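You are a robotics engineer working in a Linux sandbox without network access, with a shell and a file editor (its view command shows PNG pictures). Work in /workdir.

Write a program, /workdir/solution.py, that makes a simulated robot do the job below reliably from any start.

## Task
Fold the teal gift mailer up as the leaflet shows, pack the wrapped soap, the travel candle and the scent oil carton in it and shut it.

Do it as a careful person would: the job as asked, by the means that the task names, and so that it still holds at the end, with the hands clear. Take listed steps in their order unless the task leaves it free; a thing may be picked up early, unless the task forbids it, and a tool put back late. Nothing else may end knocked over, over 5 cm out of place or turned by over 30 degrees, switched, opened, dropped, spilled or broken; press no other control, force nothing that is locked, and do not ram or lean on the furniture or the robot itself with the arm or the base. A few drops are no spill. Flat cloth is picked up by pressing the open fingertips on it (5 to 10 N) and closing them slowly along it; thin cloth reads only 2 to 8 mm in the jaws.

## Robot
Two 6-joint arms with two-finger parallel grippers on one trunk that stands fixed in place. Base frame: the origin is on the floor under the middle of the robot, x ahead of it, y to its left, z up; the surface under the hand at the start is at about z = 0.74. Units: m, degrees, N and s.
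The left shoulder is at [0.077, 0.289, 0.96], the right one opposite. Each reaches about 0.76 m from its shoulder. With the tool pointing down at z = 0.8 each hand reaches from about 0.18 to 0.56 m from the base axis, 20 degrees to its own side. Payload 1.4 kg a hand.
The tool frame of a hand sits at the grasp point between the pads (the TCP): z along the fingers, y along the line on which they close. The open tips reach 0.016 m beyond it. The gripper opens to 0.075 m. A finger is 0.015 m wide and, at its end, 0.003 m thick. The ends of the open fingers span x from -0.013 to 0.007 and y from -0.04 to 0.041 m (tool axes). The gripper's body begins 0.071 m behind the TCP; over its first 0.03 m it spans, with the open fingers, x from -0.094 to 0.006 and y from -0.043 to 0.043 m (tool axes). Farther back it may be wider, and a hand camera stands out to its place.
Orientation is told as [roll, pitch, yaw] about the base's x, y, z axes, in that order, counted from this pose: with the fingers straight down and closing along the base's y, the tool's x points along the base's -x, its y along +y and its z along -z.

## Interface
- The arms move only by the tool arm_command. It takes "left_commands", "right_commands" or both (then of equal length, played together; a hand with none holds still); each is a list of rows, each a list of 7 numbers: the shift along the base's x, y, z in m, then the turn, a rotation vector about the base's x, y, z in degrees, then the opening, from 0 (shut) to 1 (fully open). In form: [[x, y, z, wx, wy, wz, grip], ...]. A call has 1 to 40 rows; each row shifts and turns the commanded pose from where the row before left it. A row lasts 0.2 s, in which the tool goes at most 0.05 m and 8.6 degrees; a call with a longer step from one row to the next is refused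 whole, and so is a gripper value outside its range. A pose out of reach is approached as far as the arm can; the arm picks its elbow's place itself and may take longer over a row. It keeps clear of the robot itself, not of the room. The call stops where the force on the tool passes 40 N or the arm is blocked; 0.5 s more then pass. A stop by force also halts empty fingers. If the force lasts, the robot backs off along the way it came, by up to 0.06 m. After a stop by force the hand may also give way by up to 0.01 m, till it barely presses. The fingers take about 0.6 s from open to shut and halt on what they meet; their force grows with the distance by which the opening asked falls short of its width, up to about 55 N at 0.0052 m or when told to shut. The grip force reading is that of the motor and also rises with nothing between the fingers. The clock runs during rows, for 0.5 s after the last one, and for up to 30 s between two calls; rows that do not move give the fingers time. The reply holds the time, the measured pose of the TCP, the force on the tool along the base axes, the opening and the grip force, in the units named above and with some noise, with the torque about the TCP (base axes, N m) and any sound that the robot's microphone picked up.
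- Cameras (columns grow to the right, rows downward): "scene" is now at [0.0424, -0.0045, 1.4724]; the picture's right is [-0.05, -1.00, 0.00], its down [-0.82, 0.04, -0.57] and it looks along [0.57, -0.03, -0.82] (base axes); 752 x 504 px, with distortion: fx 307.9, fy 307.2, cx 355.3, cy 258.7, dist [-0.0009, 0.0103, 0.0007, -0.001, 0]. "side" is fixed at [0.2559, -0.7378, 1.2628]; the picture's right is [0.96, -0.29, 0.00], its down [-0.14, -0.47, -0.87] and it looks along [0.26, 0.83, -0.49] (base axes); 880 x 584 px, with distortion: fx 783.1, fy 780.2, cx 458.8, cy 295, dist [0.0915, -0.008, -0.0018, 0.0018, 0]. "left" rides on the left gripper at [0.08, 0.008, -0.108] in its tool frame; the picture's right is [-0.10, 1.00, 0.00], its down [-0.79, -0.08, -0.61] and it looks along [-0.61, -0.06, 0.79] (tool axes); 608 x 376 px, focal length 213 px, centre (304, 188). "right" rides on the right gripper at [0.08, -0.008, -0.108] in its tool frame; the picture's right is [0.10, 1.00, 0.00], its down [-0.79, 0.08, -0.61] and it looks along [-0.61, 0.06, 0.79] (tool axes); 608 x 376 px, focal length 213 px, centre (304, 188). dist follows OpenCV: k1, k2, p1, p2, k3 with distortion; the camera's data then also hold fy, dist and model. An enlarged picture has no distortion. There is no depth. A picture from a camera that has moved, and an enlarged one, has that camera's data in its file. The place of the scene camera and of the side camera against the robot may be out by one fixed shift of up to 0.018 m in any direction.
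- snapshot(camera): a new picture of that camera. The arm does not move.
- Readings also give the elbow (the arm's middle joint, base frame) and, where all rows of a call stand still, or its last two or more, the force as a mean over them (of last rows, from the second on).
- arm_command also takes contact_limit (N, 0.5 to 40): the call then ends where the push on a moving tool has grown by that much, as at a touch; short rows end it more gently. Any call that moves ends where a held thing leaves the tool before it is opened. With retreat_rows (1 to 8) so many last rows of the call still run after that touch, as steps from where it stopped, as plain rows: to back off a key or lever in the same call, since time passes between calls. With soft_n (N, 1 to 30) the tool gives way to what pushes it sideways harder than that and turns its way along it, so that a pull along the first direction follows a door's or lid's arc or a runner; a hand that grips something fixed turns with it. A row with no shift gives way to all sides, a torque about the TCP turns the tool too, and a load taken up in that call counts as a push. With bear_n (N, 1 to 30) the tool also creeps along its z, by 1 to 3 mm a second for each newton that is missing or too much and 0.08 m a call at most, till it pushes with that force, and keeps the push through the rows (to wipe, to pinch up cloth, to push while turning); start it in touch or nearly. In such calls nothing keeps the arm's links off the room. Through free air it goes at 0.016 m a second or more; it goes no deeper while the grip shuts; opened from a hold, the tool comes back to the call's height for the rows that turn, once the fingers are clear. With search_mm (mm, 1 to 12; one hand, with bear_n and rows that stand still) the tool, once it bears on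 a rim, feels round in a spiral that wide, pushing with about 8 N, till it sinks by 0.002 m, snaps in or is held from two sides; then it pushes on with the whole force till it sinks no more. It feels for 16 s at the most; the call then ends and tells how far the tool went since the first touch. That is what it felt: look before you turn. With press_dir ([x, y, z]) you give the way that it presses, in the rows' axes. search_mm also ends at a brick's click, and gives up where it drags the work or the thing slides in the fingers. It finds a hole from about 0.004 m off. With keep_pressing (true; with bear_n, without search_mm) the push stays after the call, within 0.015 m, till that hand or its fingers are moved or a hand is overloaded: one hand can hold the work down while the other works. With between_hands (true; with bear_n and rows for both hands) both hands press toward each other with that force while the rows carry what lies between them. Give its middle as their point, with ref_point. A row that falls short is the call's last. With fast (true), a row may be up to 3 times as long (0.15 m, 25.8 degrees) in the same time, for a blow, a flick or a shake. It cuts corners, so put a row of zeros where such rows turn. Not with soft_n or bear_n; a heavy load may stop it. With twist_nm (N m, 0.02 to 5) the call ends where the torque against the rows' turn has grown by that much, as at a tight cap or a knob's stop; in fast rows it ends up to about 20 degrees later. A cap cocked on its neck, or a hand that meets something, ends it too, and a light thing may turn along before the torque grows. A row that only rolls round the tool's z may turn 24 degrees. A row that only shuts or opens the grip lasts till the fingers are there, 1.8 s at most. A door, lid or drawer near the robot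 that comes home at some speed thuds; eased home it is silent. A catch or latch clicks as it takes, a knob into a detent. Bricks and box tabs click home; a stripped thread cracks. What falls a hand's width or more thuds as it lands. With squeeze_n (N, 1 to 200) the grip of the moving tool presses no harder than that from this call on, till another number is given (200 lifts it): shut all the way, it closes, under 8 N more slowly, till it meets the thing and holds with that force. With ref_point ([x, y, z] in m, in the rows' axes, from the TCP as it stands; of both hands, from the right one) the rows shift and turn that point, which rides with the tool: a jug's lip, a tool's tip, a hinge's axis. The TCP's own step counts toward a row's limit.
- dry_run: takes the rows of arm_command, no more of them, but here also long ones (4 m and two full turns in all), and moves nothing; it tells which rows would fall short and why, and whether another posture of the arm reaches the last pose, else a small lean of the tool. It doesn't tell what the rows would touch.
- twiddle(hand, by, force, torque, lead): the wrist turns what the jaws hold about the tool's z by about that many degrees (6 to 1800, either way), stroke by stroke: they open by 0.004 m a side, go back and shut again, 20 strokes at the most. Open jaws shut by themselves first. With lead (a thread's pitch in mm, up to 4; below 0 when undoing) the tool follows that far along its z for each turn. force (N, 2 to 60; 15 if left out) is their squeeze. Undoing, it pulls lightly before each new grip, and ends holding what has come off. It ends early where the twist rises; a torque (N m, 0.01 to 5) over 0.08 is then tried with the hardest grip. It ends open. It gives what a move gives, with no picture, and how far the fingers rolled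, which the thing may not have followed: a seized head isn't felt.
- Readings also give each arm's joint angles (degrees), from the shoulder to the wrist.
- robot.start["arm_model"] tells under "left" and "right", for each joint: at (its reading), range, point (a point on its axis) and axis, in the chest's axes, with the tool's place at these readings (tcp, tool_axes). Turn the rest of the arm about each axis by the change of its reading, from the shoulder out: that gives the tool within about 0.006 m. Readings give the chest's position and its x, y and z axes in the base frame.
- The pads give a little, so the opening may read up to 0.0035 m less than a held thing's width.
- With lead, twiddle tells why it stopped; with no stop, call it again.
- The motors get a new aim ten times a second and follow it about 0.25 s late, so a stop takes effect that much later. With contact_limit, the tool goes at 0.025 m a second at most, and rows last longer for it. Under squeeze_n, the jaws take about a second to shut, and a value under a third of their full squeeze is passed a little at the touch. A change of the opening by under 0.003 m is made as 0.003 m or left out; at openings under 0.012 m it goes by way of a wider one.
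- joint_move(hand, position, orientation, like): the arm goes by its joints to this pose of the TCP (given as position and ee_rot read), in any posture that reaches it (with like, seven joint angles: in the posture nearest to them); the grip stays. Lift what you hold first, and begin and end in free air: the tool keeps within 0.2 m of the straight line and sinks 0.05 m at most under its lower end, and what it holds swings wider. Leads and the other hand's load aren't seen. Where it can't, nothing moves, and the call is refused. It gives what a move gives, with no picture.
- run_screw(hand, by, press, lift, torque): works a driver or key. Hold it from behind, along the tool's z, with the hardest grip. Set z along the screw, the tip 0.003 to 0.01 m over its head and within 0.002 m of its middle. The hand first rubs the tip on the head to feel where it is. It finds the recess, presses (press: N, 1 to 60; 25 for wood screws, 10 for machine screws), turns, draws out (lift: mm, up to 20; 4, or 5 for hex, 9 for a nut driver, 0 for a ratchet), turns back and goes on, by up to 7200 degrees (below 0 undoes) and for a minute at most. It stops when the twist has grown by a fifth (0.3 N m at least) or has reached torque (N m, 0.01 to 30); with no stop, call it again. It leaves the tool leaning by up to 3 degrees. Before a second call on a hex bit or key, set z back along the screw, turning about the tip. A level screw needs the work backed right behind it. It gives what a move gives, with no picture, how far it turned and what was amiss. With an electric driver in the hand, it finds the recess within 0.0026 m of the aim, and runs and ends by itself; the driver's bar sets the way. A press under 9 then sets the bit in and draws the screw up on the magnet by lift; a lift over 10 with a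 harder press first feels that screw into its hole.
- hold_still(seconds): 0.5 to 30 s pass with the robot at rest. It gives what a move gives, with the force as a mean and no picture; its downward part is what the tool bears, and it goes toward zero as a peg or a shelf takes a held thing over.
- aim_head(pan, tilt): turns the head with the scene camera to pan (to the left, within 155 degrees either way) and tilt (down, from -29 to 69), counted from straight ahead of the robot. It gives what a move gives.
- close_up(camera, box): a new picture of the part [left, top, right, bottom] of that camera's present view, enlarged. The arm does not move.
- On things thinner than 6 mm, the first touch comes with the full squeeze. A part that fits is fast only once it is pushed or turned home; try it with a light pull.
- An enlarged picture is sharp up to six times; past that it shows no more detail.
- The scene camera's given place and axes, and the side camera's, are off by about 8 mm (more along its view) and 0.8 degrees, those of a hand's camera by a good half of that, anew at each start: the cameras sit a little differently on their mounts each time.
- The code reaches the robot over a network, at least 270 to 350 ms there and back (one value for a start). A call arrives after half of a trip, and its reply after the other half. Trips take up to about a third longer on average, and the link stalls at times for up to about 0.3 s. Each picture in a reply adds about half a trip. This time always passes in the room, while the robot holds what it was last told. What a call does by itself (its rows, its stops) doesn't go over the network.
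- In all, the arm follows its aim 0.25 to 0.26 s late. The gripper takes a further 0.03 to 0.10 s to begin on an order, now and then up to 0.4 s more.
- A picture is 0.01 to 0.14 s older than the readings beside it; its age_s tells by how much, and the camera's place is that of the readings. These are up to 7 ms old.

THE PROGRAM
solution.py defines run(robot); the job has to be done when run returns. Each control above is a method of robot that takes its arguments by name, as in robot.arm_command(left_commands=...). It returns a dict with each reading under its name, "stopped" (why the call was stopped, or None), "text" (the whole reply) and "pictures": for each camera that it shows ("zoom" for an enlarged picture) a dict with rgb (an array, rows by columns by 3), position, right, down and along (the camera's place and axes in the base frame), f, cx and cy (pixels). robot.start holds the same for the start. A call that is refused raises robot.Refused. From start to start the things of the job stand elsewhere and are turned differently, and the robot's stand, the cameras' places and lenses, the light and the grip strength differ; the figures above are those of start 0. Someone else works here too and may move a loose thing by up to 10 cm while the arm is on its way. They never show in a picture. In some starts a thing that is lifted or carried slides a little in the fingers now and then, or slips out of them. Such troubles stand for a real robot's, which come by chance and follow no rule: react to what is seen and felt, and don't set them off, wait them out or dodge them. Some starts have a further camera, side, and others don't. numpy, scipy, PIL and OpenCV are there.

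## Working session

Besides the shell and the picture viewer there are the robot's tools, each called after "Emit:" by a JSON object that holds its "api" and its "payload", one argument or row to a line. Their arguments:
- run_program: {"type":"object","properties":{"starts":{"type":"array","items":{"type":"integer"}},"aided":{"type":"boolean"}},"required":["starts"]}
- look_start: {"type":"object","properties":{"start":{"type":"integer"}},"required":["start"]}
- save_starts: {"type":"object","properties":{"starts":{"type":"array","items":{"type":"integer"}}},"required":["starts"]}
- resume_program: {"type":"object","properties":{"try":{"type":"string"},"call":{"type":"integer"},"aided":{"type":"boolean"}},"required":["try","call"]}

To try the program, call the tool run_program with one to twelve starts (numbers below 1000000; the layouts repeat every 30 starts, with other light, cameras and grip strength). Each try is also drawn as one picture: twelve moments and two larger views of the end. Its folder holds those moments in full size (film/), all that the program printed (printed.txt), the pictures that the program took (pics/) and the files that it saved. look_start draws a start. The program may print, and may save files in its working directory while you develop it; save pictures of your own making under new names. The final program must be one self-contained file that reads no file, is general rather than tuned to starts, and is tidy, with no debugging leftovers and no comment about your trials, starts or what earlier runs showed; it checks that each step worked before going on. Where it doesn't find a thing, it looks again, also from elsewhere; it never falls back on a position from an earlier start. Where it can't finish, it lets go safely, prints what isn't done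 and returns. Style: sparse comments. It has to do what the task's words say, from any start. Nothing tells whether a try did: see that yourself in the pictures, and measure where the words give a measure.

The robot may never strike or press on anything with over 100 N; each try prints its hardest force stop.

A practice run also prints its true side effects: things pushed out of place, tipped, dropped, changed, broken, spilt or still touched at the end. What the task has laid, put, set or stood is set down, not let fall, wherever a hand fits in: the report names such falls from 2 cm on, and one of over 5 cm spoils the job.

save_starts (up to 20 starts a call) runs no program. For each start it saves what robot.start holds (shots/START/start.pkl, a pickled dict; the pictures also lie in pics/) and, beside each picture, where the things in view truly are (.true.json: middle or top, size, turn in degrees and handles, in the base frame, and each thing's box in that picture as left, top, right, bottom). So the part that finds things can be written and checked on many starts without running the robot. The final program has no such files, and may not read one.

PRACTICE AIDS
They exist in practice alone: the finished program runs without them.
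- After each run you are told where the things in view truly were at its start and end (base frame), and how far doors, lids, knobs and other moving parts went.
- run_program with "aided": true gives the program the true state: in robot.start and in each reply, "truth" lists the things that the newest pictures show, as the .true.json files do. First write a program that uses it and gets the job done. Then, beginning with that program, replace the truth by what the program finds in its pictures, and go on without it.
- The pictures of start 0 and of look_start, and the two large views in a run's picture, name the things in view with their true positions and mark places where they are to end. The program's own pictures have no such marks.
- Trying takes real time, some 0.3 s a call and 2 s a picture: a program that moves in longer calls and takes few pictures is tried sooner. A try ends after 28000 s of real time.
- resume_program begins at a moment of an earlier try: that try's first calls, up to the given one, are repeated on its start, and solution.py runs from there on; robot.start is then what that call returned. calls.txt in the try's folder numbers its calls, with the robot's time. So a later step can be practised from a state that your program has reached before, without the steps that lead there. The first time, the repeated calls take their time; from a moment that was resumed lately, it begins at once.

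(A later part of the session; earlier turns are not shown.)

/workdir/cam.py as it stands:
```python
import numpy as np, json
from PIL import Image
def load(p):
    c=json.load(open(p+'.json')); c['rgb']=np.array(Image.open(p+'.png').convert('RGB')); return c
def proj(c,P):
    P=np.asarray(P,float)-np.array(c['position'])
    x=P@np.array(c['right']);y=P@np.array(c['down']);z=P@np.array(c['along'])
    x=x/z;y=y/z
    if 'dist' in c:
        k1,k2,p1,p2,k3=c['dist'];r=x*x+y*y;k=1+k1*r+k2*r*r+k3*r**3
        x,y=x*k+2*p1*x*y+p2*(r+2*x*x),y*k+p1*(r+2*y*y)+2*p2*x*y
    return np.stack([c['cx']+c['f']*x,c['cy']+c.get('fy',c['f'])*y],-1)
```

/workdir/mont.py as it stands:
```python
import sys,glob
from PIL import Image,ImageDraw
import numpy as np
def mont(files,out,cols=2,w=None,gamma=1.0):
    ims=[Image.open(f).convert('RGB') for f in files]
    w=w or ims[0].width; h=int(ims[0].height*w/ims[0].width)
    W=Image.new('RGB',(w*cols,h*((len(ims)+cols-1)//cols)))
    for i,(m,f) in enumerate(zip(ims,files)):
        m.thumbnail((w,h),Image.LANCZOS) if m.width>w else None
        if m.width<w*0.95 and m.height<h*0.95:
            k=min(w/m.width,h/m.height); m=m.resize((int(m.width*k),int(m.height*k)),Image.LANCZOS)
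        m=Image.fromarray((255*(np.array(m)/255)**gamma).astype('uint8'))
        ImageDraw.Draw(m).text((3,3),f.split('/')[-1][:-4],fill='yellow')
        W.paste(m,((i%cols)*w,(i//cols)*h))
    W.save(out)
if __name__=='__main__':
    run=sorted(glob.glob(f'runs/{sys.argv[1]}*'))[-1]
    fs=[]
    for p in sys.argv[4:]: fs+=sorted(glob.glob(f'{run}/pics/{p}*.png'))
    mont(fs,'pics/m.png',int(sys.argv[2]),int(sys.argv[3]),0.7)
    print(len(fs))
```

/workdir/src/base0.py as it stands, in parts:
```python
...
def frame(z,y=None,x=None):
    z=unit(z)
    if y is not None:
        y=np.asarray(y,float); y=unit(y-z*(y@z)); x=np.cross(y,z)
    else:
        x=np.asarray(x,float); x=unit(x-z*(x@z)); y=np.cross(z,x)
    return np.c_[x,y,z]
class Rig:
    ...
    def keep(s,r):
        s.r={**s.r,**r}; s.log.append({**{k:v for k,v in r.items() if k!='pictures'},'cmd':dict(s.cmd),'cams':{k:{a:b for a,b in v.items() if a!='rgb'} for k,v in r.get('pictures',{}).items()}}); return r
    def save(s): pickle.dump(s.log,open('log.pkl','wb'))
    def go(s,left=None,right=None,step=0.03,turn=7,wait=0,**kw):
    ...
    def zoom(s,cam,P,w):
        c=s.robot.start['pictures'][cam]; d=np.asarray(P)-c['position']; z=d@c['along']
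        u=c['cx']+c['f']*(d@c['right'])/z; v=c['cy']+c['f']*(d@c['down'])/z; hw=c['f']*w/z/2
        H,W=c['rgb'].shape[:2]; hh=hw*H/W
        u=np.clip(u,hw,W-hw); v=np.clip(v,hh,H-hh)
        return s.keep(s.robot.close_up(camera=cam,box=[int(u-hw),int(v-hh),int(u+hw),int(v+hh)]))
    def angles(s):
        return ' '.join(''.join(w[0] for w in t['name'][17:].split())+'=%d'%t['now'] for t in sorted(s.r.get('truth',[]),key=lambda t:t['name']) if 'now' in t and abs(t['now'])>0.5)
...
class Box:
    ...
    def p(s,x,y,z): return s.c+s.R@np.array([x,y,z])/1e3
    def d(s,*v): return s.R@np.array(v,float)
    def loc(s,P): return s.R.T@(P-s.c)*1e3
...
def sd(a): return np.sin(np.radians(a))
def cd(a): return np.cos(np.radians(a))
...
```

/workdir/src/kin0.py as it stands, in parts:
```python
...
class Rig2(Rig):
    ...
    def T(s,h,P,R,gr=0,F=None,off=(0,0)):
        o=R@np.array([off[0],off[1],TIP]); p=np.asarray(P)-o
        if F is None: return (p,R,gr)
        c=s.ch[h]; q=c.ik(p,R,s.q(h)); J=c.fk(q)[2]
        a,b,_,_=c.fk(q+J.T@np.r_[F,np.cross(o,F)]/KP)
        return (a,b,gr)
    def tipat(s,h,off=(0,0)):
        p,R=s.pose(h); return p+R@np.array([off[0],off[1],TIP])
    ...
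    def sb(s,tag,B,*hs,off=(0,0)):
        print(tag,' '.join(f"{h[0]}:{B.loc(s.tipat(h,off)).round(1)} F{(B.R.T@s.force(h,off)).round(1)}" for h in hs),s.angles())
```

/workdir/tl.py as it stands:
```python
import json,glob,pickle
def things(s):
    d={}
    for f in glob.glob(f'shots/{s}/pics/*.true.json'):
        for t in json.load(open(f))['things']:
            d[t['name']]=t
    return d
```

Emit:
{"api": "run_program", "payload": {
  "starts": [0],
  "aided": true
}}

```text
start 0: the program ran to its end; ended at 63 s after 38 calls; force stops 0; side effects: gift mailer is still touched; picture: runs/009_start0/film.png
truly, at the start (base frame, m): teal gift mailer middle [0.413, 0.13, 0.741], turned -81.0 degrees; wrapped soap middle [0.474, -0.154, 0.759], turned 101.0 degrees; teal gift mailer inside top [0.417, 0.131, 0.743], turned -81.0 degrees; travel candle middle [0.385, -0.163, 0.761], turned 98.0 degrees; scent oil carton middle [0.302, -0.182, 0.761], turned 93.0 degrees; teal gift mailer front wall middle [0.332, 0.117, 0.741], turned to 0.0 degrees (shut 90.0, open 0.0); teal gift mailer left front ear middle [0.316, 0.23, 0.741], turned to -0.0 degrees (shut 90.0, open 0.0); teal gift mailer right front ear middle [0.351, 0.005, 0.741], turned to -0.0 degrees (shut 90.0, open 0.0); teal gift mailer left outer wall middle [0.394, 0.249, 0.741], turned to -0.0 degrees (shut 90.0, open 0.0); teal gift mailer right outer wall middle [0.431, 0.01, 0.741], turned to -0.0 degrees (shut 90.0, open 0.0); teal gift mailer left wall top middle [0.389, 0.28, 0.741], turned to 0.0 degrees (shut 90.0, open 0.0); gift goods board middle [0.385, -0.167, 0.744], turned 98.0 degrees; teal gift mailer back wall middle [0.493, 0.143, 0.741], turned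 to -0.0 degrees (shut 90.0, open 0.0); teal gift mailer right wall top middle [0.436, -0.02, 0.741], turned to 0.0 degrees (shut 90.0, open 0.0); teal gift mailer left inner wall middle [0.385, 0.31, 0.741], turned to 0.0 degrees (shut 90.0, open 0.0); teal gift mailer left back ear middle [0.474, 0.254, 0.741], turned to 0.0 degrees (shut 90.0, open 0.0)
truly, at the end (base frame, m): teal gift mailer middle [0.415, 0.131, 0.741], turned -80.0 degrees; wrapped soap middle [0.474, -0.154, 0.759], turned 101.0 degrees; teal gift mailer inside top [0.419, 0.132, 0.743], turned -80.0 degrees; travel candle middle [0.385, -0.163, 0.761], turned 98.0 degrees; scent oil carton middle [0.302, -0.182, 0.761], turned 93.0 degrees; teal gift mailer left outer wall middle [0.393, 0.25, 0.742], turned to 0.0 degrees (shut 90.0, open 0.0); teal gift mailer left wall top middle [0.388, 0.28, 0.742], turned to -0.0 degrees (shut 90.0, open 0.0); teal gift mailer front wall middle [0.335, 0.116, 0.741], turned to 0.0 degrees (shut 90.0, open 0.0); teal gift mailer left front ear middle [0.316, 0.228, 0.742], turned to 0.0 degrees (shut 90.0, open 0.0); teal gift mailer left back ear middle [0.473, 0.257, 0.742], turned to 0.0 degrees (shut 90.0, open 0.0); teal gift mailer right front ear middle [0.357, 0.005, 0.742], turned to 0.0 degrees (shut 90.0, open 0.0); teal gift mailer left inner wall middle [0.382, 0.31, 0.742], turned to -0.0 degrees (shut 90.0, open 0.0); teal gift mailer back wall middle [0.495, 0.146, 0.741], turned to 0.0 degrees (shut 90.0, open 0.0); teal gift mailer right outer wall middle [0.437, 0.012, 0.742], turned to 0.0 degrees (shut 90.0, open 0.0); teal gift mailer left lid wing middle [0.556, 0.261, 0.742], turned to 0.0 degrees (shut 90.0, open 0.0); teal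 gift mailer lid middle [0.574, 0.16, 0.741], turned to -0.0 degrees (shut 90.0, open 0.0)
truly, parts that move: teal gift mailer front wall turns from 90 (shut) to 0 (open) degrees: 0 at the start, 0 to 0.6 on the way, 0 at the end; teal gift mailer left front ear turns from 90 (shut) to 0 (open) degrees: -0 at the start, -0 to -0 on the way, 0 at the end; teal gift mailer right front ear turns from 90 (shut) to 0 (open) degrees: -0 at the start, -0 to -0 on the way, 0 at the end; teal gift mailer left outer wall turns from 90 (shut) to 0 (open) degrees: -0 at the start, -0 to -0 on the way, 0 at the end; teal gift mailer right outer wall turns from 90 (shut) to 0 (open) degrees: -0 at the start, -0 to -0 on the way, 0 at the end; teal gift mailer left wall top turns from 90 (shut) to 0 (open) degrees: 0 at the start, 0 to 0 on the way, -0 at the end; teal gift mailer back wall turns from 90 (shut) to 0 (open) degrees: -0 at the start, -0 to -0 on the way, 0 at the end; teal gift mailer right wall top turns from 90 (shut) to 0 (open) degrees: 0 at the start, 0 to 0 on the way, 0 at the end
l l:[-2.4 64.3  4. ] F[ 0.  -1.2 -5.1] 
l l:[-2.2 67.4  0.9] F[  0.2  -0.2 -18.3] 
25 r:[-129.   -53.     6.3] F[ 1.6  0.3 -4.4] 
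at r:[-112.5  -52.3    6.4] F[ 2.   0.  -2.9] 
push r:[-107.1  -51.7    7.1] F[ 3.5 -0.1 -1.6] 
0 r:[-105.9  -51.2    7.5] F[ 3.7  0.  -0. ] 
0 r:[-85.2 -46.3  18.7] F[-0.2 -0.   0.9] 
3 r:[-84.8 -44.9  22.6] F[-0.2 -0.2  0.6] 
6 r:[-84.8 -45.4  24.8] F[-0.2 -0.1  0.7] 
12 r:[-84.7 -45.5  30.8] F[-0.1 -0.2  0.6] 
 [0.414 0.13  0.74 ]

10 r:[-129.   -51.5    4.8] F[ 0.7 -0.1 -3.6] 
at r:[-109.3  -48.9    5.6] F[ 1.1 -0.3 -2.3] 
push r:[-105.3  -48.3    5.4] F[ 3.5 -0.2 -1.8] 
0 r:[-104.3  -49.5    5.9] F[ 3.8 -0.  -0.4] 
0 r:[-103.6  -49.9    7.8] F[4.  0.1 0.5] fw=0
3 r:[-84.5 -48.   13.7] F[0.8 0.4 1.5] 
6 r:[-81.4 -44.4  21.8] F[ 0.7 -0.   0.3] 
12 r:[-79.7 -44.7  25.6] F[ 0.2 -0.1  1.1] 
 [0.414 0.131 0.74 ]

35 r:[-129.   -51.7    7.2] F[ 2.1  0.2 -4.7] 
at r:[-110.6  -50.3    7.7] F[ 2.1  0.1 -2.7] 
push r:[-104.5  -51.8    8.4] F[ 4.6 -0.  -1. ] 
0 r:[-81.7 -47.5  22. ] F[ 0.4 -0.1  0.6] 
0 r:[-76.9 -46.7  27.8] F[0.1 0.2 0.4] 
3 r:[-76.2 -45.9  31.2] F[-0.2  0.   0.5] 
6 r:[-76.  -45.9  34.3] F[-0.3 -0.   0.5] 
12 r:[-75.5 -47.5  40.3] F[-0.2  0.1  0.3] 
 [0.415 0.131 0.74 ]
```

```bash
cd /workdir; r=$(ls -d runs/* | tail -1); echo $r; python3 mont.py ${r#runs/} 2 520 '*zoom'
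```

```text
runs/009_start0
4
```

View /workdir/pics/m.png

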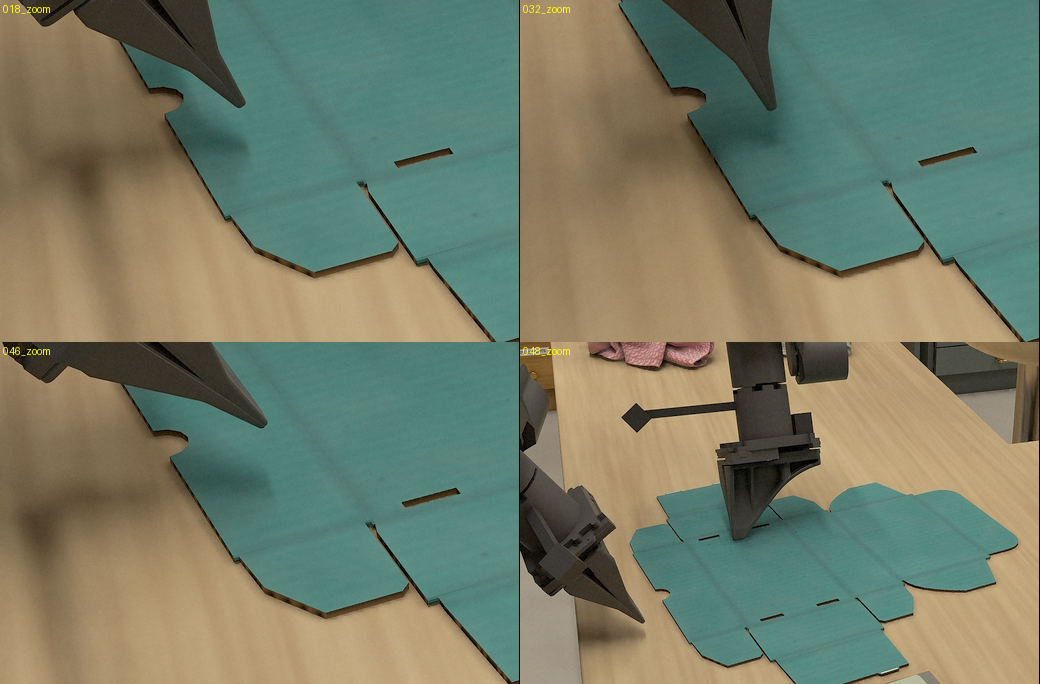

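```bash
cd /workdir; cat > top.py <<'E'
from cam import *
import cv2
from tl import things
def top(c,S=0.36,z=0.74):
    X,Y=np.meshgrid(np.arange(900,0,-1/S),np.arange(560,-480,-1/S),indexing='ij')
    uv=proj(c,np.stack([X/1e3,Y/1e3,0*X+z],-1)).astype('float32')
    return cv2.remap(c['rgb'],uv[...,0],uv[...,1],cv2.INTER_LINEAR)
ims=[]
for s in range(30):
    im=top(load(f'shots/{s}/pics/000_scene')); im=np.clip(im*1.3,0,255).astype('uint8').copy()
    for y in (300,-300): cv2.circle(im,(int((560-y)*.36),int(840*.36)),5,(255,0,0),-1)
    cv2.putText(im,str(s),(5,20),0,0.7,(255,255,0),2); ims.append(im)
W=np.vstack([np.hstack(ims[i*5:i*5+5]) for i in range(6)])
Image.fromarray(W).save('pics/m.png')
E
python3 top.py
```

```text
(no output)
```

View /workdir/pics/m.png

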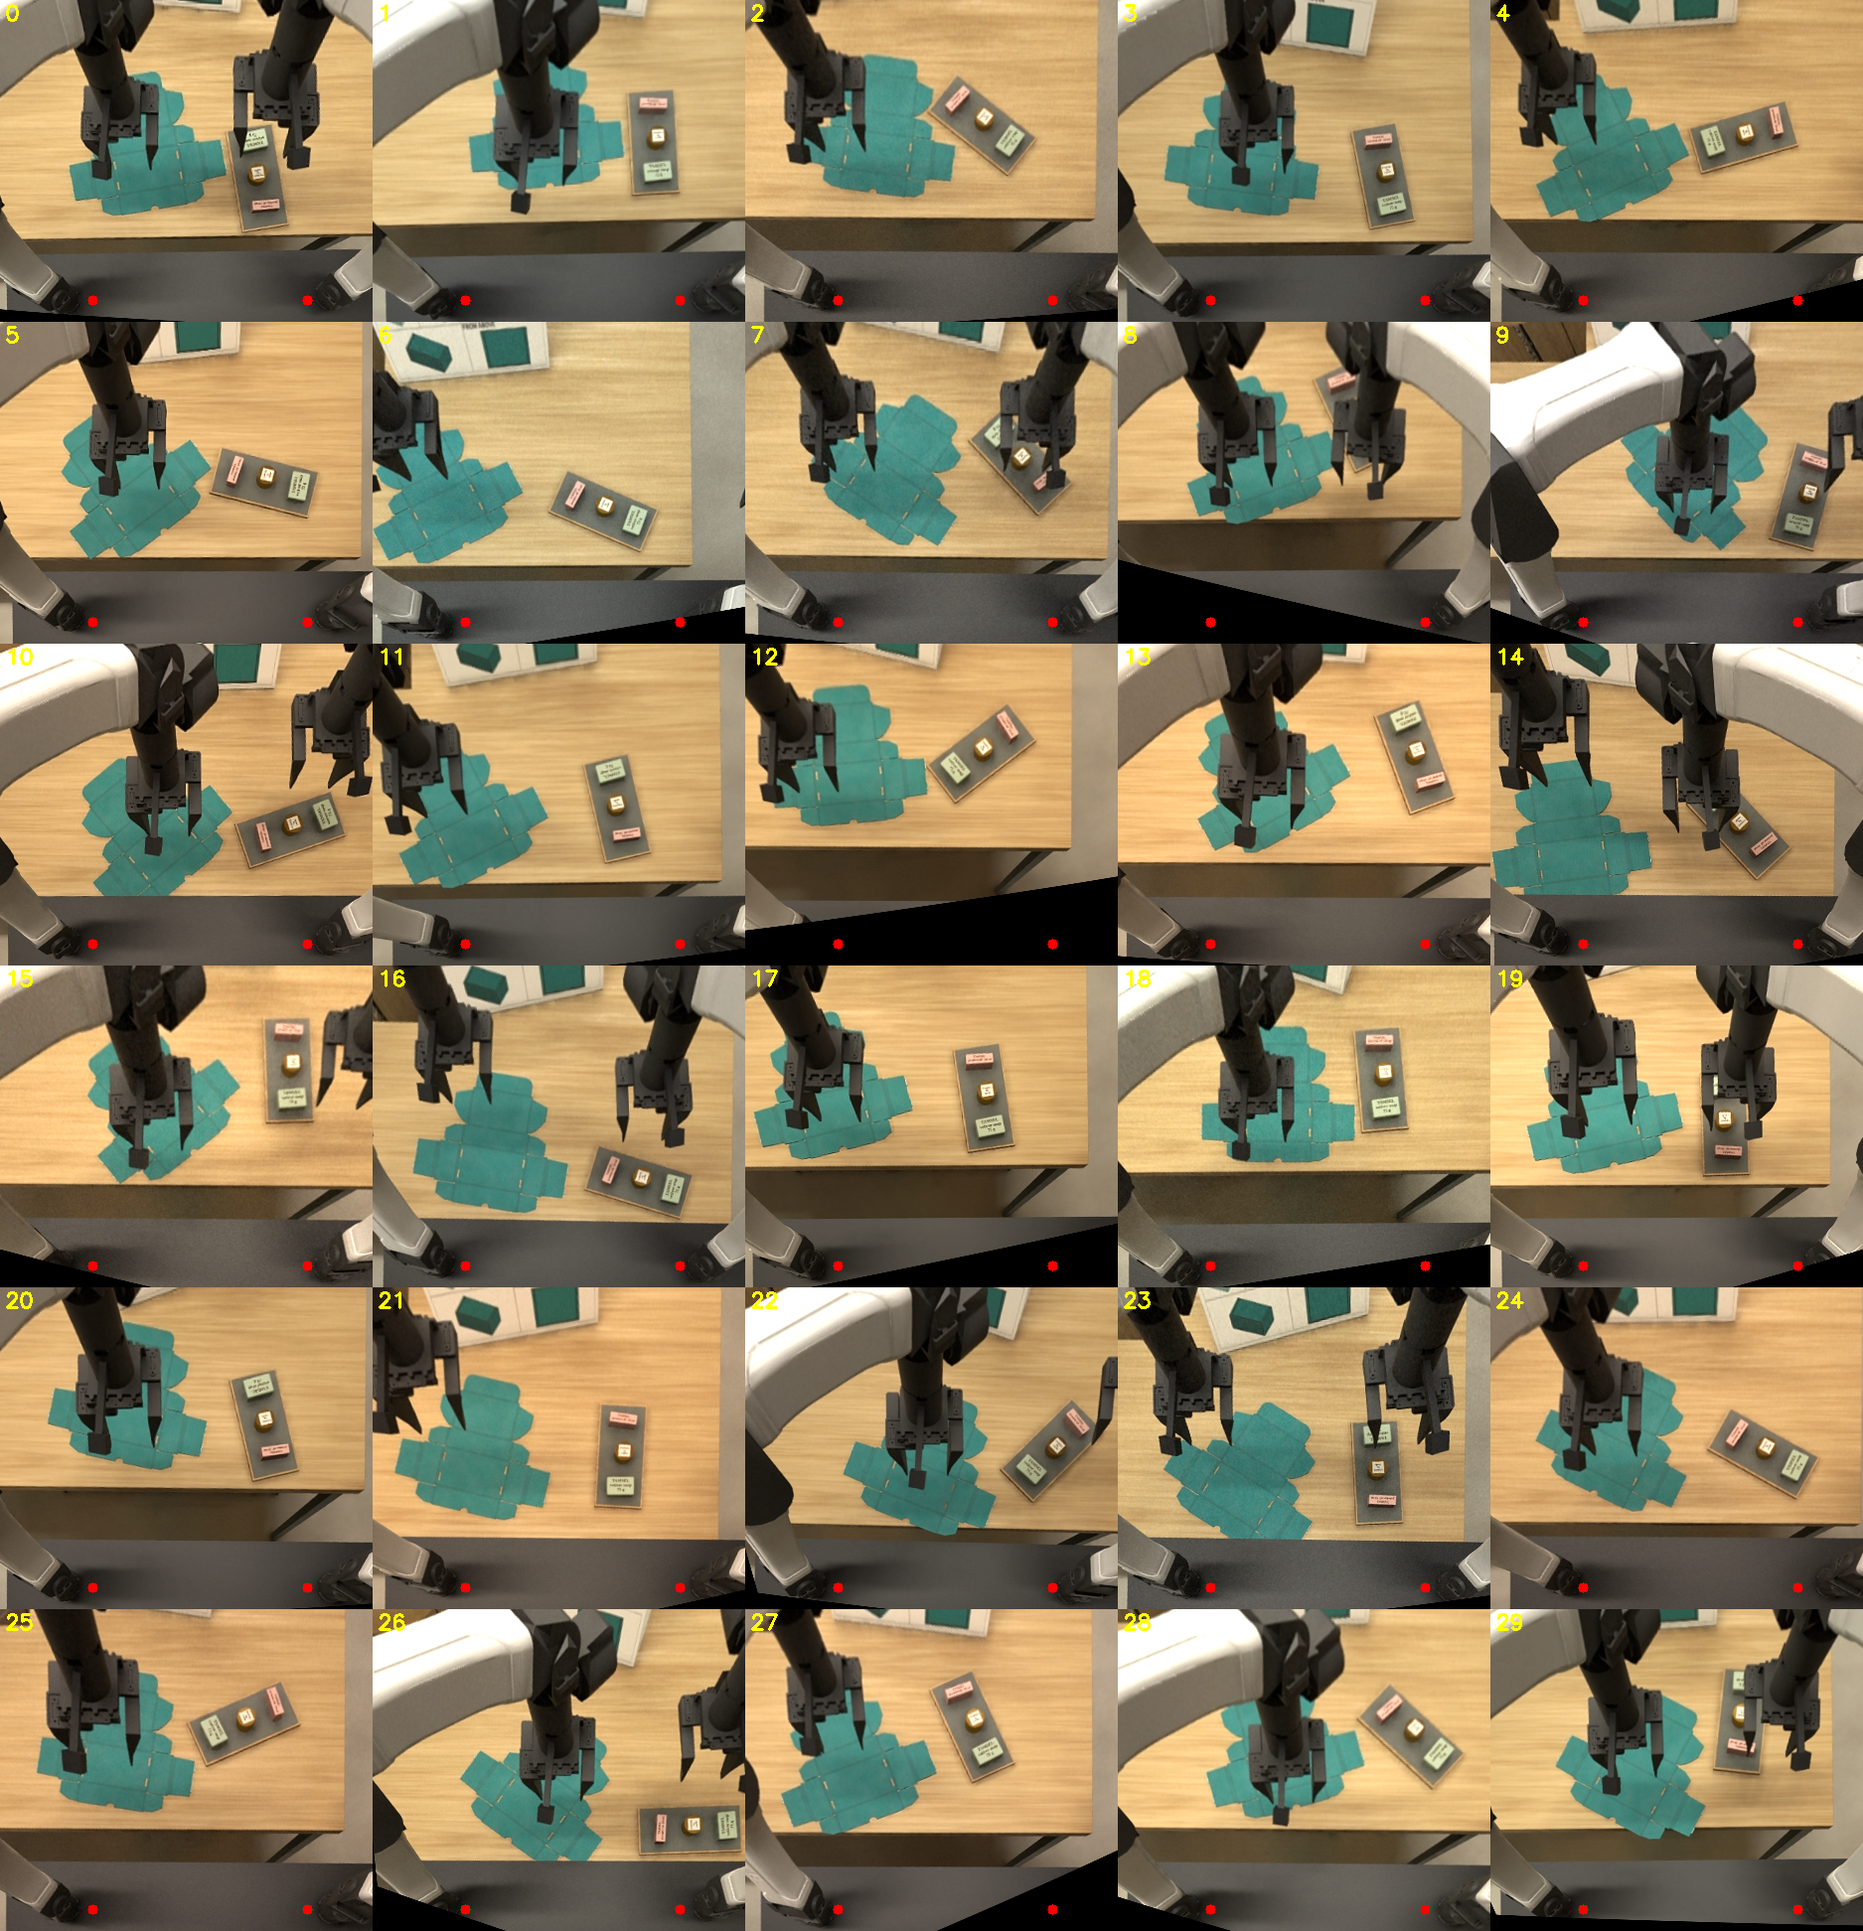

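```bash
cd /workdir; cat src/base0.py src/kin0.py - > solution.py <<'E'
def run(robot):
    g=Rig2(robot); B=Box(robot.start['truth']); T=g.T
    RL=frame(B.d(0,-sd(25),-cd(25)),y=B.d(0,1,0))
    RR=frame(B.d(sd(25),0,-cd(25)),x=B.d(0,-1,0))
    g.go(left=T('left',B.p(0,70,120),RL),right=T('right',B.p(-125,-120,150),RR))
    g.go(left=T('left',B.p(0,70,20),RL))
    g.go(left=T('left',B.p(0,70,4),RL,F=[0,0,-5]),step=0.01,wait=1)
    g.go(left=T('left',g.tipat('left'),RL,F=[0,0,-20]),step=0.01,wait=1); g.sb('l',B,'left')
    gr=0.5
    for tl,push in ((25,3),(10,3),(35,3),(20,6)):
        RR=frame(B.d(sd(tl),0,-cd(tl)),x=B.d(0,-1,0))
        sg=-np.sign(RR[:,1]@B.d(1,0,0)); off=(0,sg*0.0375*gr)
        TT=lambda x,z,F=None: T('right',B.p(x,-60,z),RR,gr,F=F,off=off)
        g.go(right=TT(-122,20))
        g.go(right=TT(-122,4,[0,0,-3]),step=0.01,wait=1); g.sb(tl,B,'right',off=off)
        z0=B.loc(g.tipat('right',off))[2]
        g.go(right=TT(-108,z0,B.d(push,0,-2)),step=0.005,wait=1); g.sb('push',B,'right',off=off)
        g.zoom('side',B.p(-108,-60,3),0.07)
        x0=B.loc(g.tipat('right',off))[0]
        g.go(right=[TT(x0,z0,B.d(push,0,0)),TT(x0,z0+4,B.d(push,0,1)),TT(x0+1,z0+10,B.d(push,0,1.5))],wait=1,step=0.005); g.sb('up',B,'right',off=off)
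        g.zoom('side',B.p(-100,-60,10),0.2); print(g.angles(),Box(g.r['truth']).c)
        g.go(right=TT(-135,z0+16),wait=2); print(g.angles())
    g.save()
E
```

```text
(no output)
```

Emit:
{"api": "run_program", "payload": {
  "starts": [0],
  "aided": true
}}

```text
start 0: the program ran to its end; ended at 56 s after 32 calls; force stops 0; side effects: gift mailer is still touched; picture: runs/010_start0/film.png
truly, at the start (base frame, m): teal gift mailer middle [0.413, 0.13, 0.741], turned -81.0 degrees; wrapped soap middle [0.474, -0.154, 0.759], turned 101.0 degrees; teal gift mailer inside top [0.417, 0.131, 0.743], turned -81.0 degrees; travel candle middle [0.385, -0.163, 0.761], turned 98.0 degrees; scent oil carton middle [0.302, -0.182, 0.761], turned 93.0 degrees; teal gift mailer front wall middle [0.332, 0.117, 0.741], turned to 0.0 degrees (shut 90.0, open 0.0); teal gift mailer left front ear middle [0.316, 0.23, 0.741], turned to -0.0 degrees (shut 90.0, open 0.0); teal gift mailer right front ear middle [0.351, 0.005, 0.741], turned to -0.0 degrees (shut 90.0, open 0.0); teal gift mailer left outer wall middle [0.394, 0.249, 0.741], turned to -0.0 degrees (shut 90.0, open 0.0); teal gift mailer right outer wall middle [0.431, 0.01, 0.741], turned to -0.0 degrees (shut 90.0, open 0.0); teal gift mailer left wall top middle [0.389, 0.28, 0.741], turned to 0.0 degrees (shut 90.0, open 0.0); gift goods board middle [0.385, -0.167, 0.744], turned 98.0 degrees; teal gift mailer back wall middle [0.493, 0.143, 0.741], turned to -0.0 degrees (shut 90.0, open 0.0); teal gift mailer right wall top middle [0.436, -0.02, 0.741], turned to 0.0 degrees (shut 90.0, open 0.0); teal gift mailer left inner wall middle [0.385, 0.31, 0.741], turned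 to 0.0 degrees (shut 90.0, open 0.0); teal gift mailer left back ear middle [0.474, 0.254, 0.741], turned to 0.0 degrees (shut 90.0, open 0.0)
truly, at the end (base frame, m): teal gift mailer middle [0.418, 0.131, 0.741], turned -78.0 degrees; wrapped soap middle [0.474, -0.154, 0.759], turned 101.0 degrees; teal gift mailer inside top [0.422, 0.132, 0.743], turned -78.0 degrees; travel candle middle [0.385, -0.163, 0.761], turned 98.0 degrees; scent oil carton middle [0.302, -0.182, 0.761], turned 93.0 degrees; teal gift mailer left outer wall middle [0.393, 0.25, 0.742], turned to 0.0 degrees (shut 90.0, open 0.0); teal gift mailer left wall top middle [0.387, 0.28, 0.742], turned to -0.0 degrees (shut 90.0, open 0.0); teal gift mailer front wall middle [0.338, 0.115, 0.741], turned to 0.0 degrees (shut 90.0, open 0.0); teal gift mailer right front ear middle [0.362, 0.004, 0.742], turned to 0.0 degrees (shut 90.0, open 0.0); teal gift mailer left front ear middle [0.316, 0.226, 0.741], turned to 0.0 degrees (shut 90.0, open 0.0); teal gift mailer left back ear middle [0.473, 0.259, 0.742], turned to 0.0 degrees (shut 90.0, open 0.0); teal gift mailer left inner wall middle [0.38, 0.31, 0.742], turned to -0.0 degrees (shut 90.0, open 0.0); teal gift mailer back wall middle [0.498, 0.148, 0.742], turned to 0.0 degrees (shut 90.0, open 0.0); teal gift mailer right outer wall middle [0.442, 0.013, 0.742], turned to 0.0 degrees (shut 90.0, open 0.0); teal gift mailer left lid wing middle [0.556, 0.264, 0.742], turned to 0.0 degrees (shut 90.0, open 0.0); teal gift mailer right wall top middle [0.449, -0.017, 0.742], turned to 0.0 degrees (shut 90.0, open 0.0)
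truly, parts that move: teal gift mailer front wall turns from 90 (shut) to 0 (open) degrees: 0 at the start, 0 to 1 on the way, 0 at the end; teal gift mailer left front ear turns from 90 (shut) to 0 (open) degrees: -0 at the start, -0 to -0 on the way, 0 at the end; teal gift mailer right front ear turns from 90 (shut) to 0 (open) degrees: -0 at the start, -0 to -0 on the way, 0 at the end; teal gift mailer left outer wall turns from 90 (shut) to 0 (open) degrees: -0 at the start, -0 to -0 on the way, 0 at the end; teal gift mailer right outer wall turns from 90 (shut) to 0 (open) degrees: -0 at the start, -0 to -0 on the way, 0 at the end; teal gift mailer left wall top turns from 90 (shut) to 0 (open) degrees: 0 at the start, 0 to 0 on the way, -0 at the end; teal gift mailer back wall turns from 90 (shut) to 0 (open) degrees: -0 at the start, -0 to -0 on the way, 0 at the end; teal gift mailer right wall top turns from 90 (shut) to 0 (open) degrees: 0 at the start, 0 to 0 on the way, 0 at the end
l l:[-1.6 78.3  0.7] F[  0.1  -0.1 -18.3] 
25 r:[-125.1  -62.6    6.1] F[ 1.2  0.2 -4. ] 
push r:[-105.2  -58.6    7. ] F[ 2.5 -0.1 -1.8] 
up r:[-85.  -55.2  26.4] F[-0.2 -0.1  1. ] 
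 [0.413 0.13  0.74 ]

10 r:[-124.4  -60.1    4.6] F[ 0.5 -0.1 -3.3] 
push r:[-104.4  -59.7    5.3] F[ 2.6  0.1 -2. ] 
up r:[-85.9 -56.   21.8] F[0.9 0.1 0.4] fw=1
fw=1 [0.413 0.13  0.74 ]
fw=1
35 r:[-125.5  -61.5    7.6] F[ 2.6  0.5 -5. ] fw=1
push r:[-105.2  -59.1    8.5] F[ 2.2 -0.1 -1.4] fw=0
up r:[-88.9 -55.7  29.4] F[0.6 0.1 0.3] 
 [0.413 0.13  0.74 ]

20 r:[-126.1  -61.6    5.6] F[ 1.3  0.1 -4.1] 
push r:[-97.6 -58.9   7.8] F[ 4.1  0.  -1.2] 
up r:[-59.  -51.3  32.7] F[-0.2 -0.2  1. ] 
 [0.418 0.131 0.74 ]
```

```bash
cd /workdir; r=$(ls -d runs/* | tail -1); echo $r; python3 mont.py ${r#runs/} 4 400 '*zoom'
```

```text
runs/010_start0
8
```

View /workdir/pics/m.png

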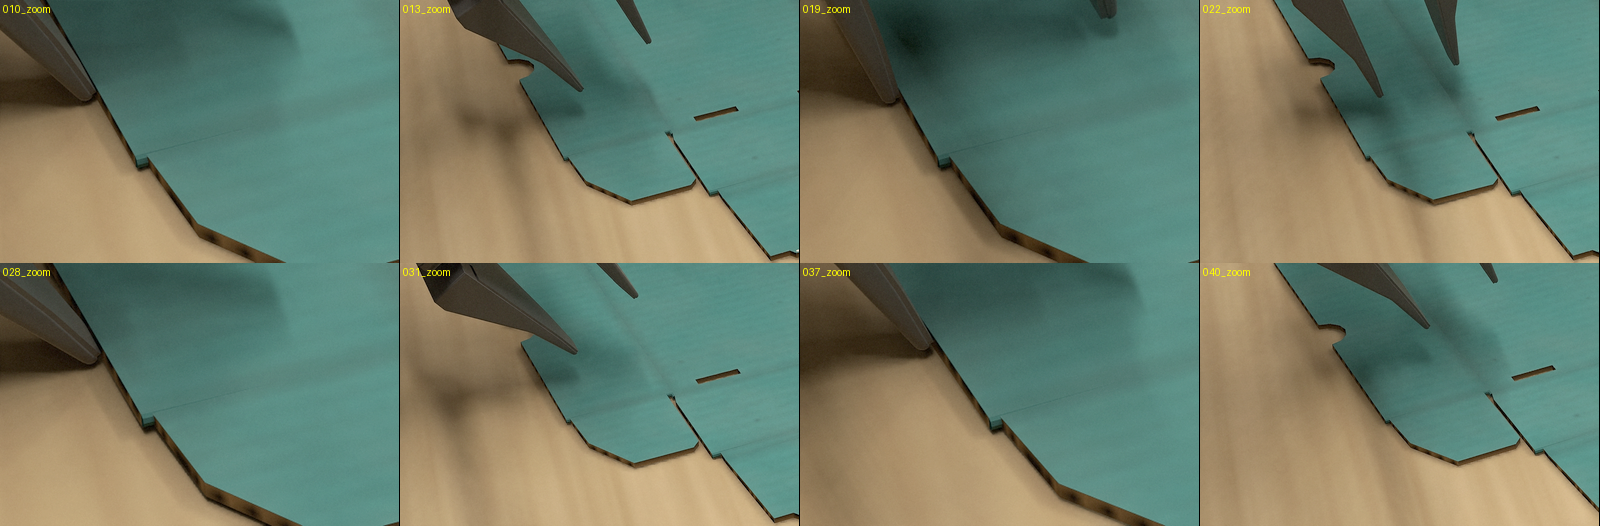

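```bash
cd /workdir; cat >> src/kin0.py <<'E'
def hold(g,B,h,x,y,R,F=20,gr=0):
    g.go(**{h:g.T(h,B.p(x,y,20),R,gr)})
    g.go(**{h:g.T(h,B.p(x,y,4),R,gr,F=[0,0,-4])},step=0.01,wait=1)
    g.go(**{h:g.T(h,g.tipat(h),R,gr,F=[0,0,-F])},step=0.01,wait=1)
E
cat src/base0.py src/kin0.py - > solution.py <<'E'
def run(robot):
    g=Rig2(robot); B=Box(robot.start['truth']); T=g.T
    RL=frame(B.d(0,-sd(25),-cd(25)),y=B.d(0,1,0))
    RR=frame(B.d(sd(45),0,-cd(45)),x=B.d(0,-1,0))
    g.go(left=T('left',B.p(35,20,120),RL),right=T('right',B.p(-200,-160,150),RR))
    hold(g,B,'left',35,20,RL,8); P=g.tipat('left')
    g.go(left=T('left',P+[-0.07,0,0],RL,F=[-2,0,-8]),step=0.01,wait=1); g.sb('dragged',B,'left')
    g.go(left=T('left',g.tipat('left'),RL,F=[0,0,-20]),step=0.01,wait=1)
    g.zoom('side',B.p(-60,0,40),0.45); B=Box(g.r['truth']); print(B.c); g.sb('l',B,'left')
    TT=lambda x,z,F=None: T('right',B.p(x,-50,z),RR,0,F=F)
    g.go(right=[TT(-140,20),TT(-140,-20),TT(-100,-20)],wait=1); g.sb('under',B,'right')
    for z in (-10,-5,0,5,10,15):
        g.go(right=TT(-100,z),wait=1,step=0.005); g.sb(z,B,'right')
    g.zoom('side',B.p(-60,0,40),0.3)
    g.go(right=TT(-100,-20),wait=2); g.sb('rel',B,'right'); 
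    g.go(right=TT(-100,10),wait=1)
    arc=lambda a,r=42: TT(-54-r*cd(a)-3*sd(a),4+r*sd(a)-3*cd(a))
    a0=20
    for top in (50,80,110,140,170):
        for a in range(a0,top+1,15):
            g.go(right=arc(a),wait=1,step=0.005); g.sb(a,B,'right')
        g.zoom('side',B.p(-60,0,40),0.3)
        a0=max(20,top-60)
        g.go(right=[arc(a) for a in range(top,a0-1,-15)],wait=2); g.sb('rel',B,'right')
        g.keep(robot.hold_still(seconds=10)); print('10s',g.angles())
        a0+=15
    g.save()
E
```

```text
(no output)
```

Emit:
{"api": "run_program", "payload": {
  "starts": [18],
  "aided": true
}}

```text
start 18: the program ran to its end; ended at 136 s after 57 calls; force stops 0; side effects: gift mailer is still touched; picture: runs/011_start18/film.png
truly, at the start (base frame, m): teal gift mailer middle [0.465, 0.105, 0.741], turned -91.0 degrees; wrapped soap middle [0.487, -0.183, 0.759], turned -82.0 degrees; teal gift mailer inside top [0.469, 0.105, 0.743], turned -91.0 degrees; travel candle middle [0.577, -0.18, 0.761], turned -85.0 degrees; scent oil carton middle [0.661, -0.167, 0.761], turned -90.0 degrees; teal gift mailer front wall middle [0.384, 0.106, 0.741], turned to 0.0 degrees (shut 90.0, open 0.0); teal gift mailer right front ear middle [0.383, -0.008, 0.741], turned to -0.0 degrees (shut 90.0, open 0.0); teal gift mailer left front ear middle [0.386, 0.219, 0.741], turned to -0.0 degrees (shut 90.0, open 0.0); teal gift mailer right outer wall middle [0.463, -0.016, 0.741], turned to -0.0 degrees (shut 90.0, open 0.0); teal gift mailer left outer wall middle [0.466, 0.226, 0.741], turned to -0.0 degrees (shut 90.0, open 0.0); teal gift mailer right wall top middle [0.463, -0.047, 0.741], turned to 0.0 degrees (shut 90.0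, open 0.0); teal gift mailer left wall top middle [0.467, 0.257, 0.741], turned to 0.0 degrees (shut 90.0, open 0.0); teal gift mailer back wall middle [0.546, 0.104, 0.741], turned to -0.0 degrees (shut 90.0, open 0.0); teal gift mailer right inner wall middle [0.462, -0.077, 0.741], turned to 0.0 degrees (shut 90.0, open 0.0); teal gift mailer left inner wall middle [0.467, 0.287, 0.741], turned to 0.0 degrees (shut 90.0, open 0.0); teal gift mailer right back ear middle [0.543, -0.01, 0.741], turned to 0.0 degrees (shut 90.0, open 0.0)
truly, at the end (base frame, m): teal gift mailer middle [0.422, 0.104, 0.741], turned -88.0 degrees; wrapped soap middle [0.487, -0.183, 0.759], turned -82.0 degrees; teal gift mailer inside top [0.426, 0.104, 0.743], turned -88.0 degrees; travel candle middle [0.577, -0.18, 0.761], turned -85.0 degrees; scent oil carton middle [0.661, -0.167, 0.761], turned -90.0 degrees; teal gift mailer back wall middle [0.503, 0.107, 0.741], turned to 0.0 degrees (shut 90.0, open 0.0); teal gift mailer left outer wall middle [0.418, 0.225, 0.742], turned to 0.0 degrees (shut 90.0, open 0.0); teal gift mailer left back ear middle [0.498, 0.22, 0.742], turned to 0.0 degrees (shut 90.0, open 0.0); teal gift mailer front wall middle [0.34, 0.102, 0.742], turned to 0.0 degrees (shut 90.0, open 0.0); teal gift mailer left wall top middle [0.417, 0.256, 0.742], turned to -0.0 degrees (shut 90.0, open 0.0); teal gift mailer right front ear middle [0.345, -0.012, 0.742], turned to 0.0 degrees (shut 90.0, open 0.0); teal gift mailer left front ear middle [0.338, 0.215, 0.742], turned to 0.0 degrees (shut 90.0, open 0.0); teal gift mailer lid middle [0.583, 0.109, 0.741], turned to -0.0 degrees (shut 90.0, open 0.0); teal gift mailer left inner wall middle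 [0.416, 0.286, 0.742], turned to -0.0 degrees (shut 90.0, open 0.0); teal gift mailer left lid wing middle [0.581, 0.211, 0.742], turned to 0.0 degrees (shut 90.0, open 0.0); teal gift mailer right back ear middle [0.505, -0.007, 0.742], turned to 0.0 degrees (shut 90.0, open 0.0)
truly, parts that move: teal gift mailer front wall turns from 90 (shut) to 0 (open) degrees: 0 at the start, 0 to 0 on the way, 0 at the end; teal gift mailer right front ear turns from 90 (shut) to 0 (open) degrees: -0 at the start, -0 to -0 on the way, 0 at the end; teal gift mailer left front ear turns from 90 (shut) to 0 (open) degrees: -0 at the start, -0 to -0 on the way, 0 at the end; teal gift mailer right outer wall turns from 90 (shut) to 0 (open) degrees: -0 at the start, -0 to -0 on the way, 0 at the end; teal gift mailer left outer wall turns from 90 (shut) to 0 (open) degrees: -0 at the start, -0 to -0 on the way, 0 at the end; teal gift mailer right wall top turns from 90 (shut) to 0 (open) degrees: 0 at the start, 0 to 0 on the way, -0 at the end; teal gift mailer left wall top turns from 90 (shut) to 0 (open) degrees: 0 at the start, 0 to 0 on the way, -0 at the end; teal gift mailer back wall turns from 90 (shut) to 0 (open) degrees: -0 at the start, -0 to -0 on the way, 0 at the end
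dragged l:[-21.4  26.1   1.9] F[-3.5 -0.5 -7.9] 
[0.422 0.104 0.74 ]
l l:[25.6 28.9 -0.3] F[ -0.1  -0.2 -19.2] 
  ! ["right hand out of reach, approached as far as the arm can: row 6 (row 6: the arm would meet the robot's body; "]
under r:[-144.9  -66.7   41.7] F[ 31.4   2.5 -26.8] 
-10 r:[-145.1  -67.6   47.7] F[ 30.7   2.6 -26. ] 
-5 r:[-145.3  -67.2   53.5] F[ 31.    2.8 -26.2] 
0 r:[-144.9  -67.5   58.6] F[ 30.8   2.9 -26. ] 
5 r:[-144.8  -67.    62.6] F[ 30.6   2.9 -25.8] 
10 r:[-144.9  -67.    67.6] F[ 30.7   3.1 -25.8] 
15 r:[-145.   -66.8   73. ] F[ 30.9   3.3 -25.9] 
rel r:[-144.6  -65.4   42.7] F[ 31.5   2.6 -26.9] 
20 r:[-140.   -67.4   73.6] F[ 30.9   3.1 -25.7] 
35 r:[-134.7  -66.2   84.6] F[ 30.6   3.2 -25.3] 
50 r:[-128.3  -65.9   92.7] F[ 30.5   3.2 -24.9] 
rel r:[-137.1  -64.4   79.2] F[ 31.    3.5 -25.9] 
10s 
35 r:[-135.6  -65.6   83.7] F[ 30.9   3.3 -25.5] 
50 r:[-127.7  -65.9   93.1] F[ 30.3   3.3 -24.8] 
65 r:[-119.9  -65.7   99.7] F[ 30.4   3.2 -24.6] 
80 r:[-109.7  -67.   104. ] F[ 29.8   3.1 -23.9] 
rel r:[-138.2  -65.1   78. ] F[ 31.1   3.3 -25.9] 
10s 
35 r:[-135.8  -65.8   84.1] F[ 30.9   3.2 -25.5] 
50 r:[-128.7  -65.9   92.9] F[ 30.6   3.3 -25. ] 
65 r:[-119.4  -66.5   99.7] F[ 30.    3.1 -24.3] 
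80 r:[-109.4  -67.1  103.7] F[ 29.6   3.  -23.7] 
95 r:[-98.7 -66.  107.6] F[ 29.6   2.9 -23.5] 
110 r:[-87.4 -66.  108.2] F[ 29.2   2.6 -23.1] 
rel r:[-126.8  -65.    96.1] F[ 30.4   3.4 -24.8] 
10s 
65 r:[-119.7  -65.8   99.4] F[ 30.1   3.1 -24.3] 
80 r:[-109.9  -66.8  103.8] F[ 29.9   3.  -23.9] 
95 r:[-99.  -67.5 106.3] F[ 29.4   2.8 -23.3] 
110 r:[-87.5 -66.2 108. ] F[ 29.1   2.5 -23. ] 
125 r:[-77.4 -65.6 103. ] F[ 28.4   2.2 -22.5] 
140 r:[-69.1 -66.   95.7] F[ 27.8   1.8 -22. ] 
rel r:[-108.3  -65.5  103.1] F[ 28.9   2.9 -23.1] 
10s 
95 r:[-99.3 -67.2 106. ] F[ 29.4   2.8 -23.4] 
110 r:[-87.9 -66.8 106.3] F[ 28.8   2.4 -22.8] 
125 r:[-77.9 -66.1 102.4] F[ 28.4   2.1 -22.5] 
140 r:[-68.8 -67.3  95.5] F[ 27.4   1.7 -21.8] 
155 r:[-62.1 -65.9  87.3] F[ 27.    1.4 -21.7] 
170 r:[-57.9 -66.5  77.5] F[ 26.7   1.1 -21.6] 
rel r:[-86.3 -66.5 103.8] F[ 27.6   2.3 -21.8] 
10s
```

```bash
cd /workdir; r=$(ls -d runs/* | tail -1); echo $r; head -24 $r/printed.txt; python3 mont.py ${r#runs/} 4 400 '*zoom'
```

```text
runs/011_start18
dragged l:[-21.4  26.1   1.9] F[-3.5 -0.5 -7.9] 
[0.422 0.104 0.74 ]
l l:[25.6 28.9 -0.3] F[ -0.1  -0.2 -19.2] 
  ! ["right hand out of reach, approached as far as the arm can: row 6 (row 6: the arm would meet the robot's body; "]
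under r:[-144.9  -66.7   41.7] F[ 31.4   2.5 -26.8] 
-10 r:[-145.1  -67.6   47.7] F[ 30.7   2.6 -26. ] 
-5 r:[-145.3  -67.2   53.5] F[ 31.    2.8 -26.2] 
0 r:[-144.9  -67.5   58.6] F[ 30.8   2.9 -26. ] 
5 r:[-144.8  -67.    62.6] F[ 30.6   2.9 -25.8] 
10 r:[-144.9  -67.    67.6] F[ 30.7   3.1 -25.8] 
15 r:[-145.   -66.8   73. ] F[ 30.9   3.3 -25.9] 
rel r:[-144.6  -65.4   42.7] F[ 31.5   2.6 -26.9] 
20 r:[-140.   -67.4   73.6] F[ 30.9   3.1 -25.7] 
35 r:[-134.7  -66.2   84.6] F[ 30.6   3.2 -25.3] 
50 r:[-128.3  -65.9   92.7] F[ 30.5   3.2 -24.9] 
rel r:[-137.1  -64.4   79.2] F[ 31.    3.5 -25.9] 
10s 
35 r:[-135.6  -65.6   83.7] F[ 30.9   3.3 -25.5] 
50 r:[-127.7  -65.9   93.1] F[ 30.3   3.3 -24.8] 
65 r:[-119.9  -65.7   99.7] F[ 30.4   3.2 -24.6] 
80 r:[-109.7  -67.   104. ] F[ 29.8   3.1 -23.9] 
rel r:[-138.2  -65.1   78. ] F[ 31.1   3.3 -25.9] 
10s 
35 r:[-135.8  -65.8   84.1] F[ 30.9   3.2 -25.5] 
7
```

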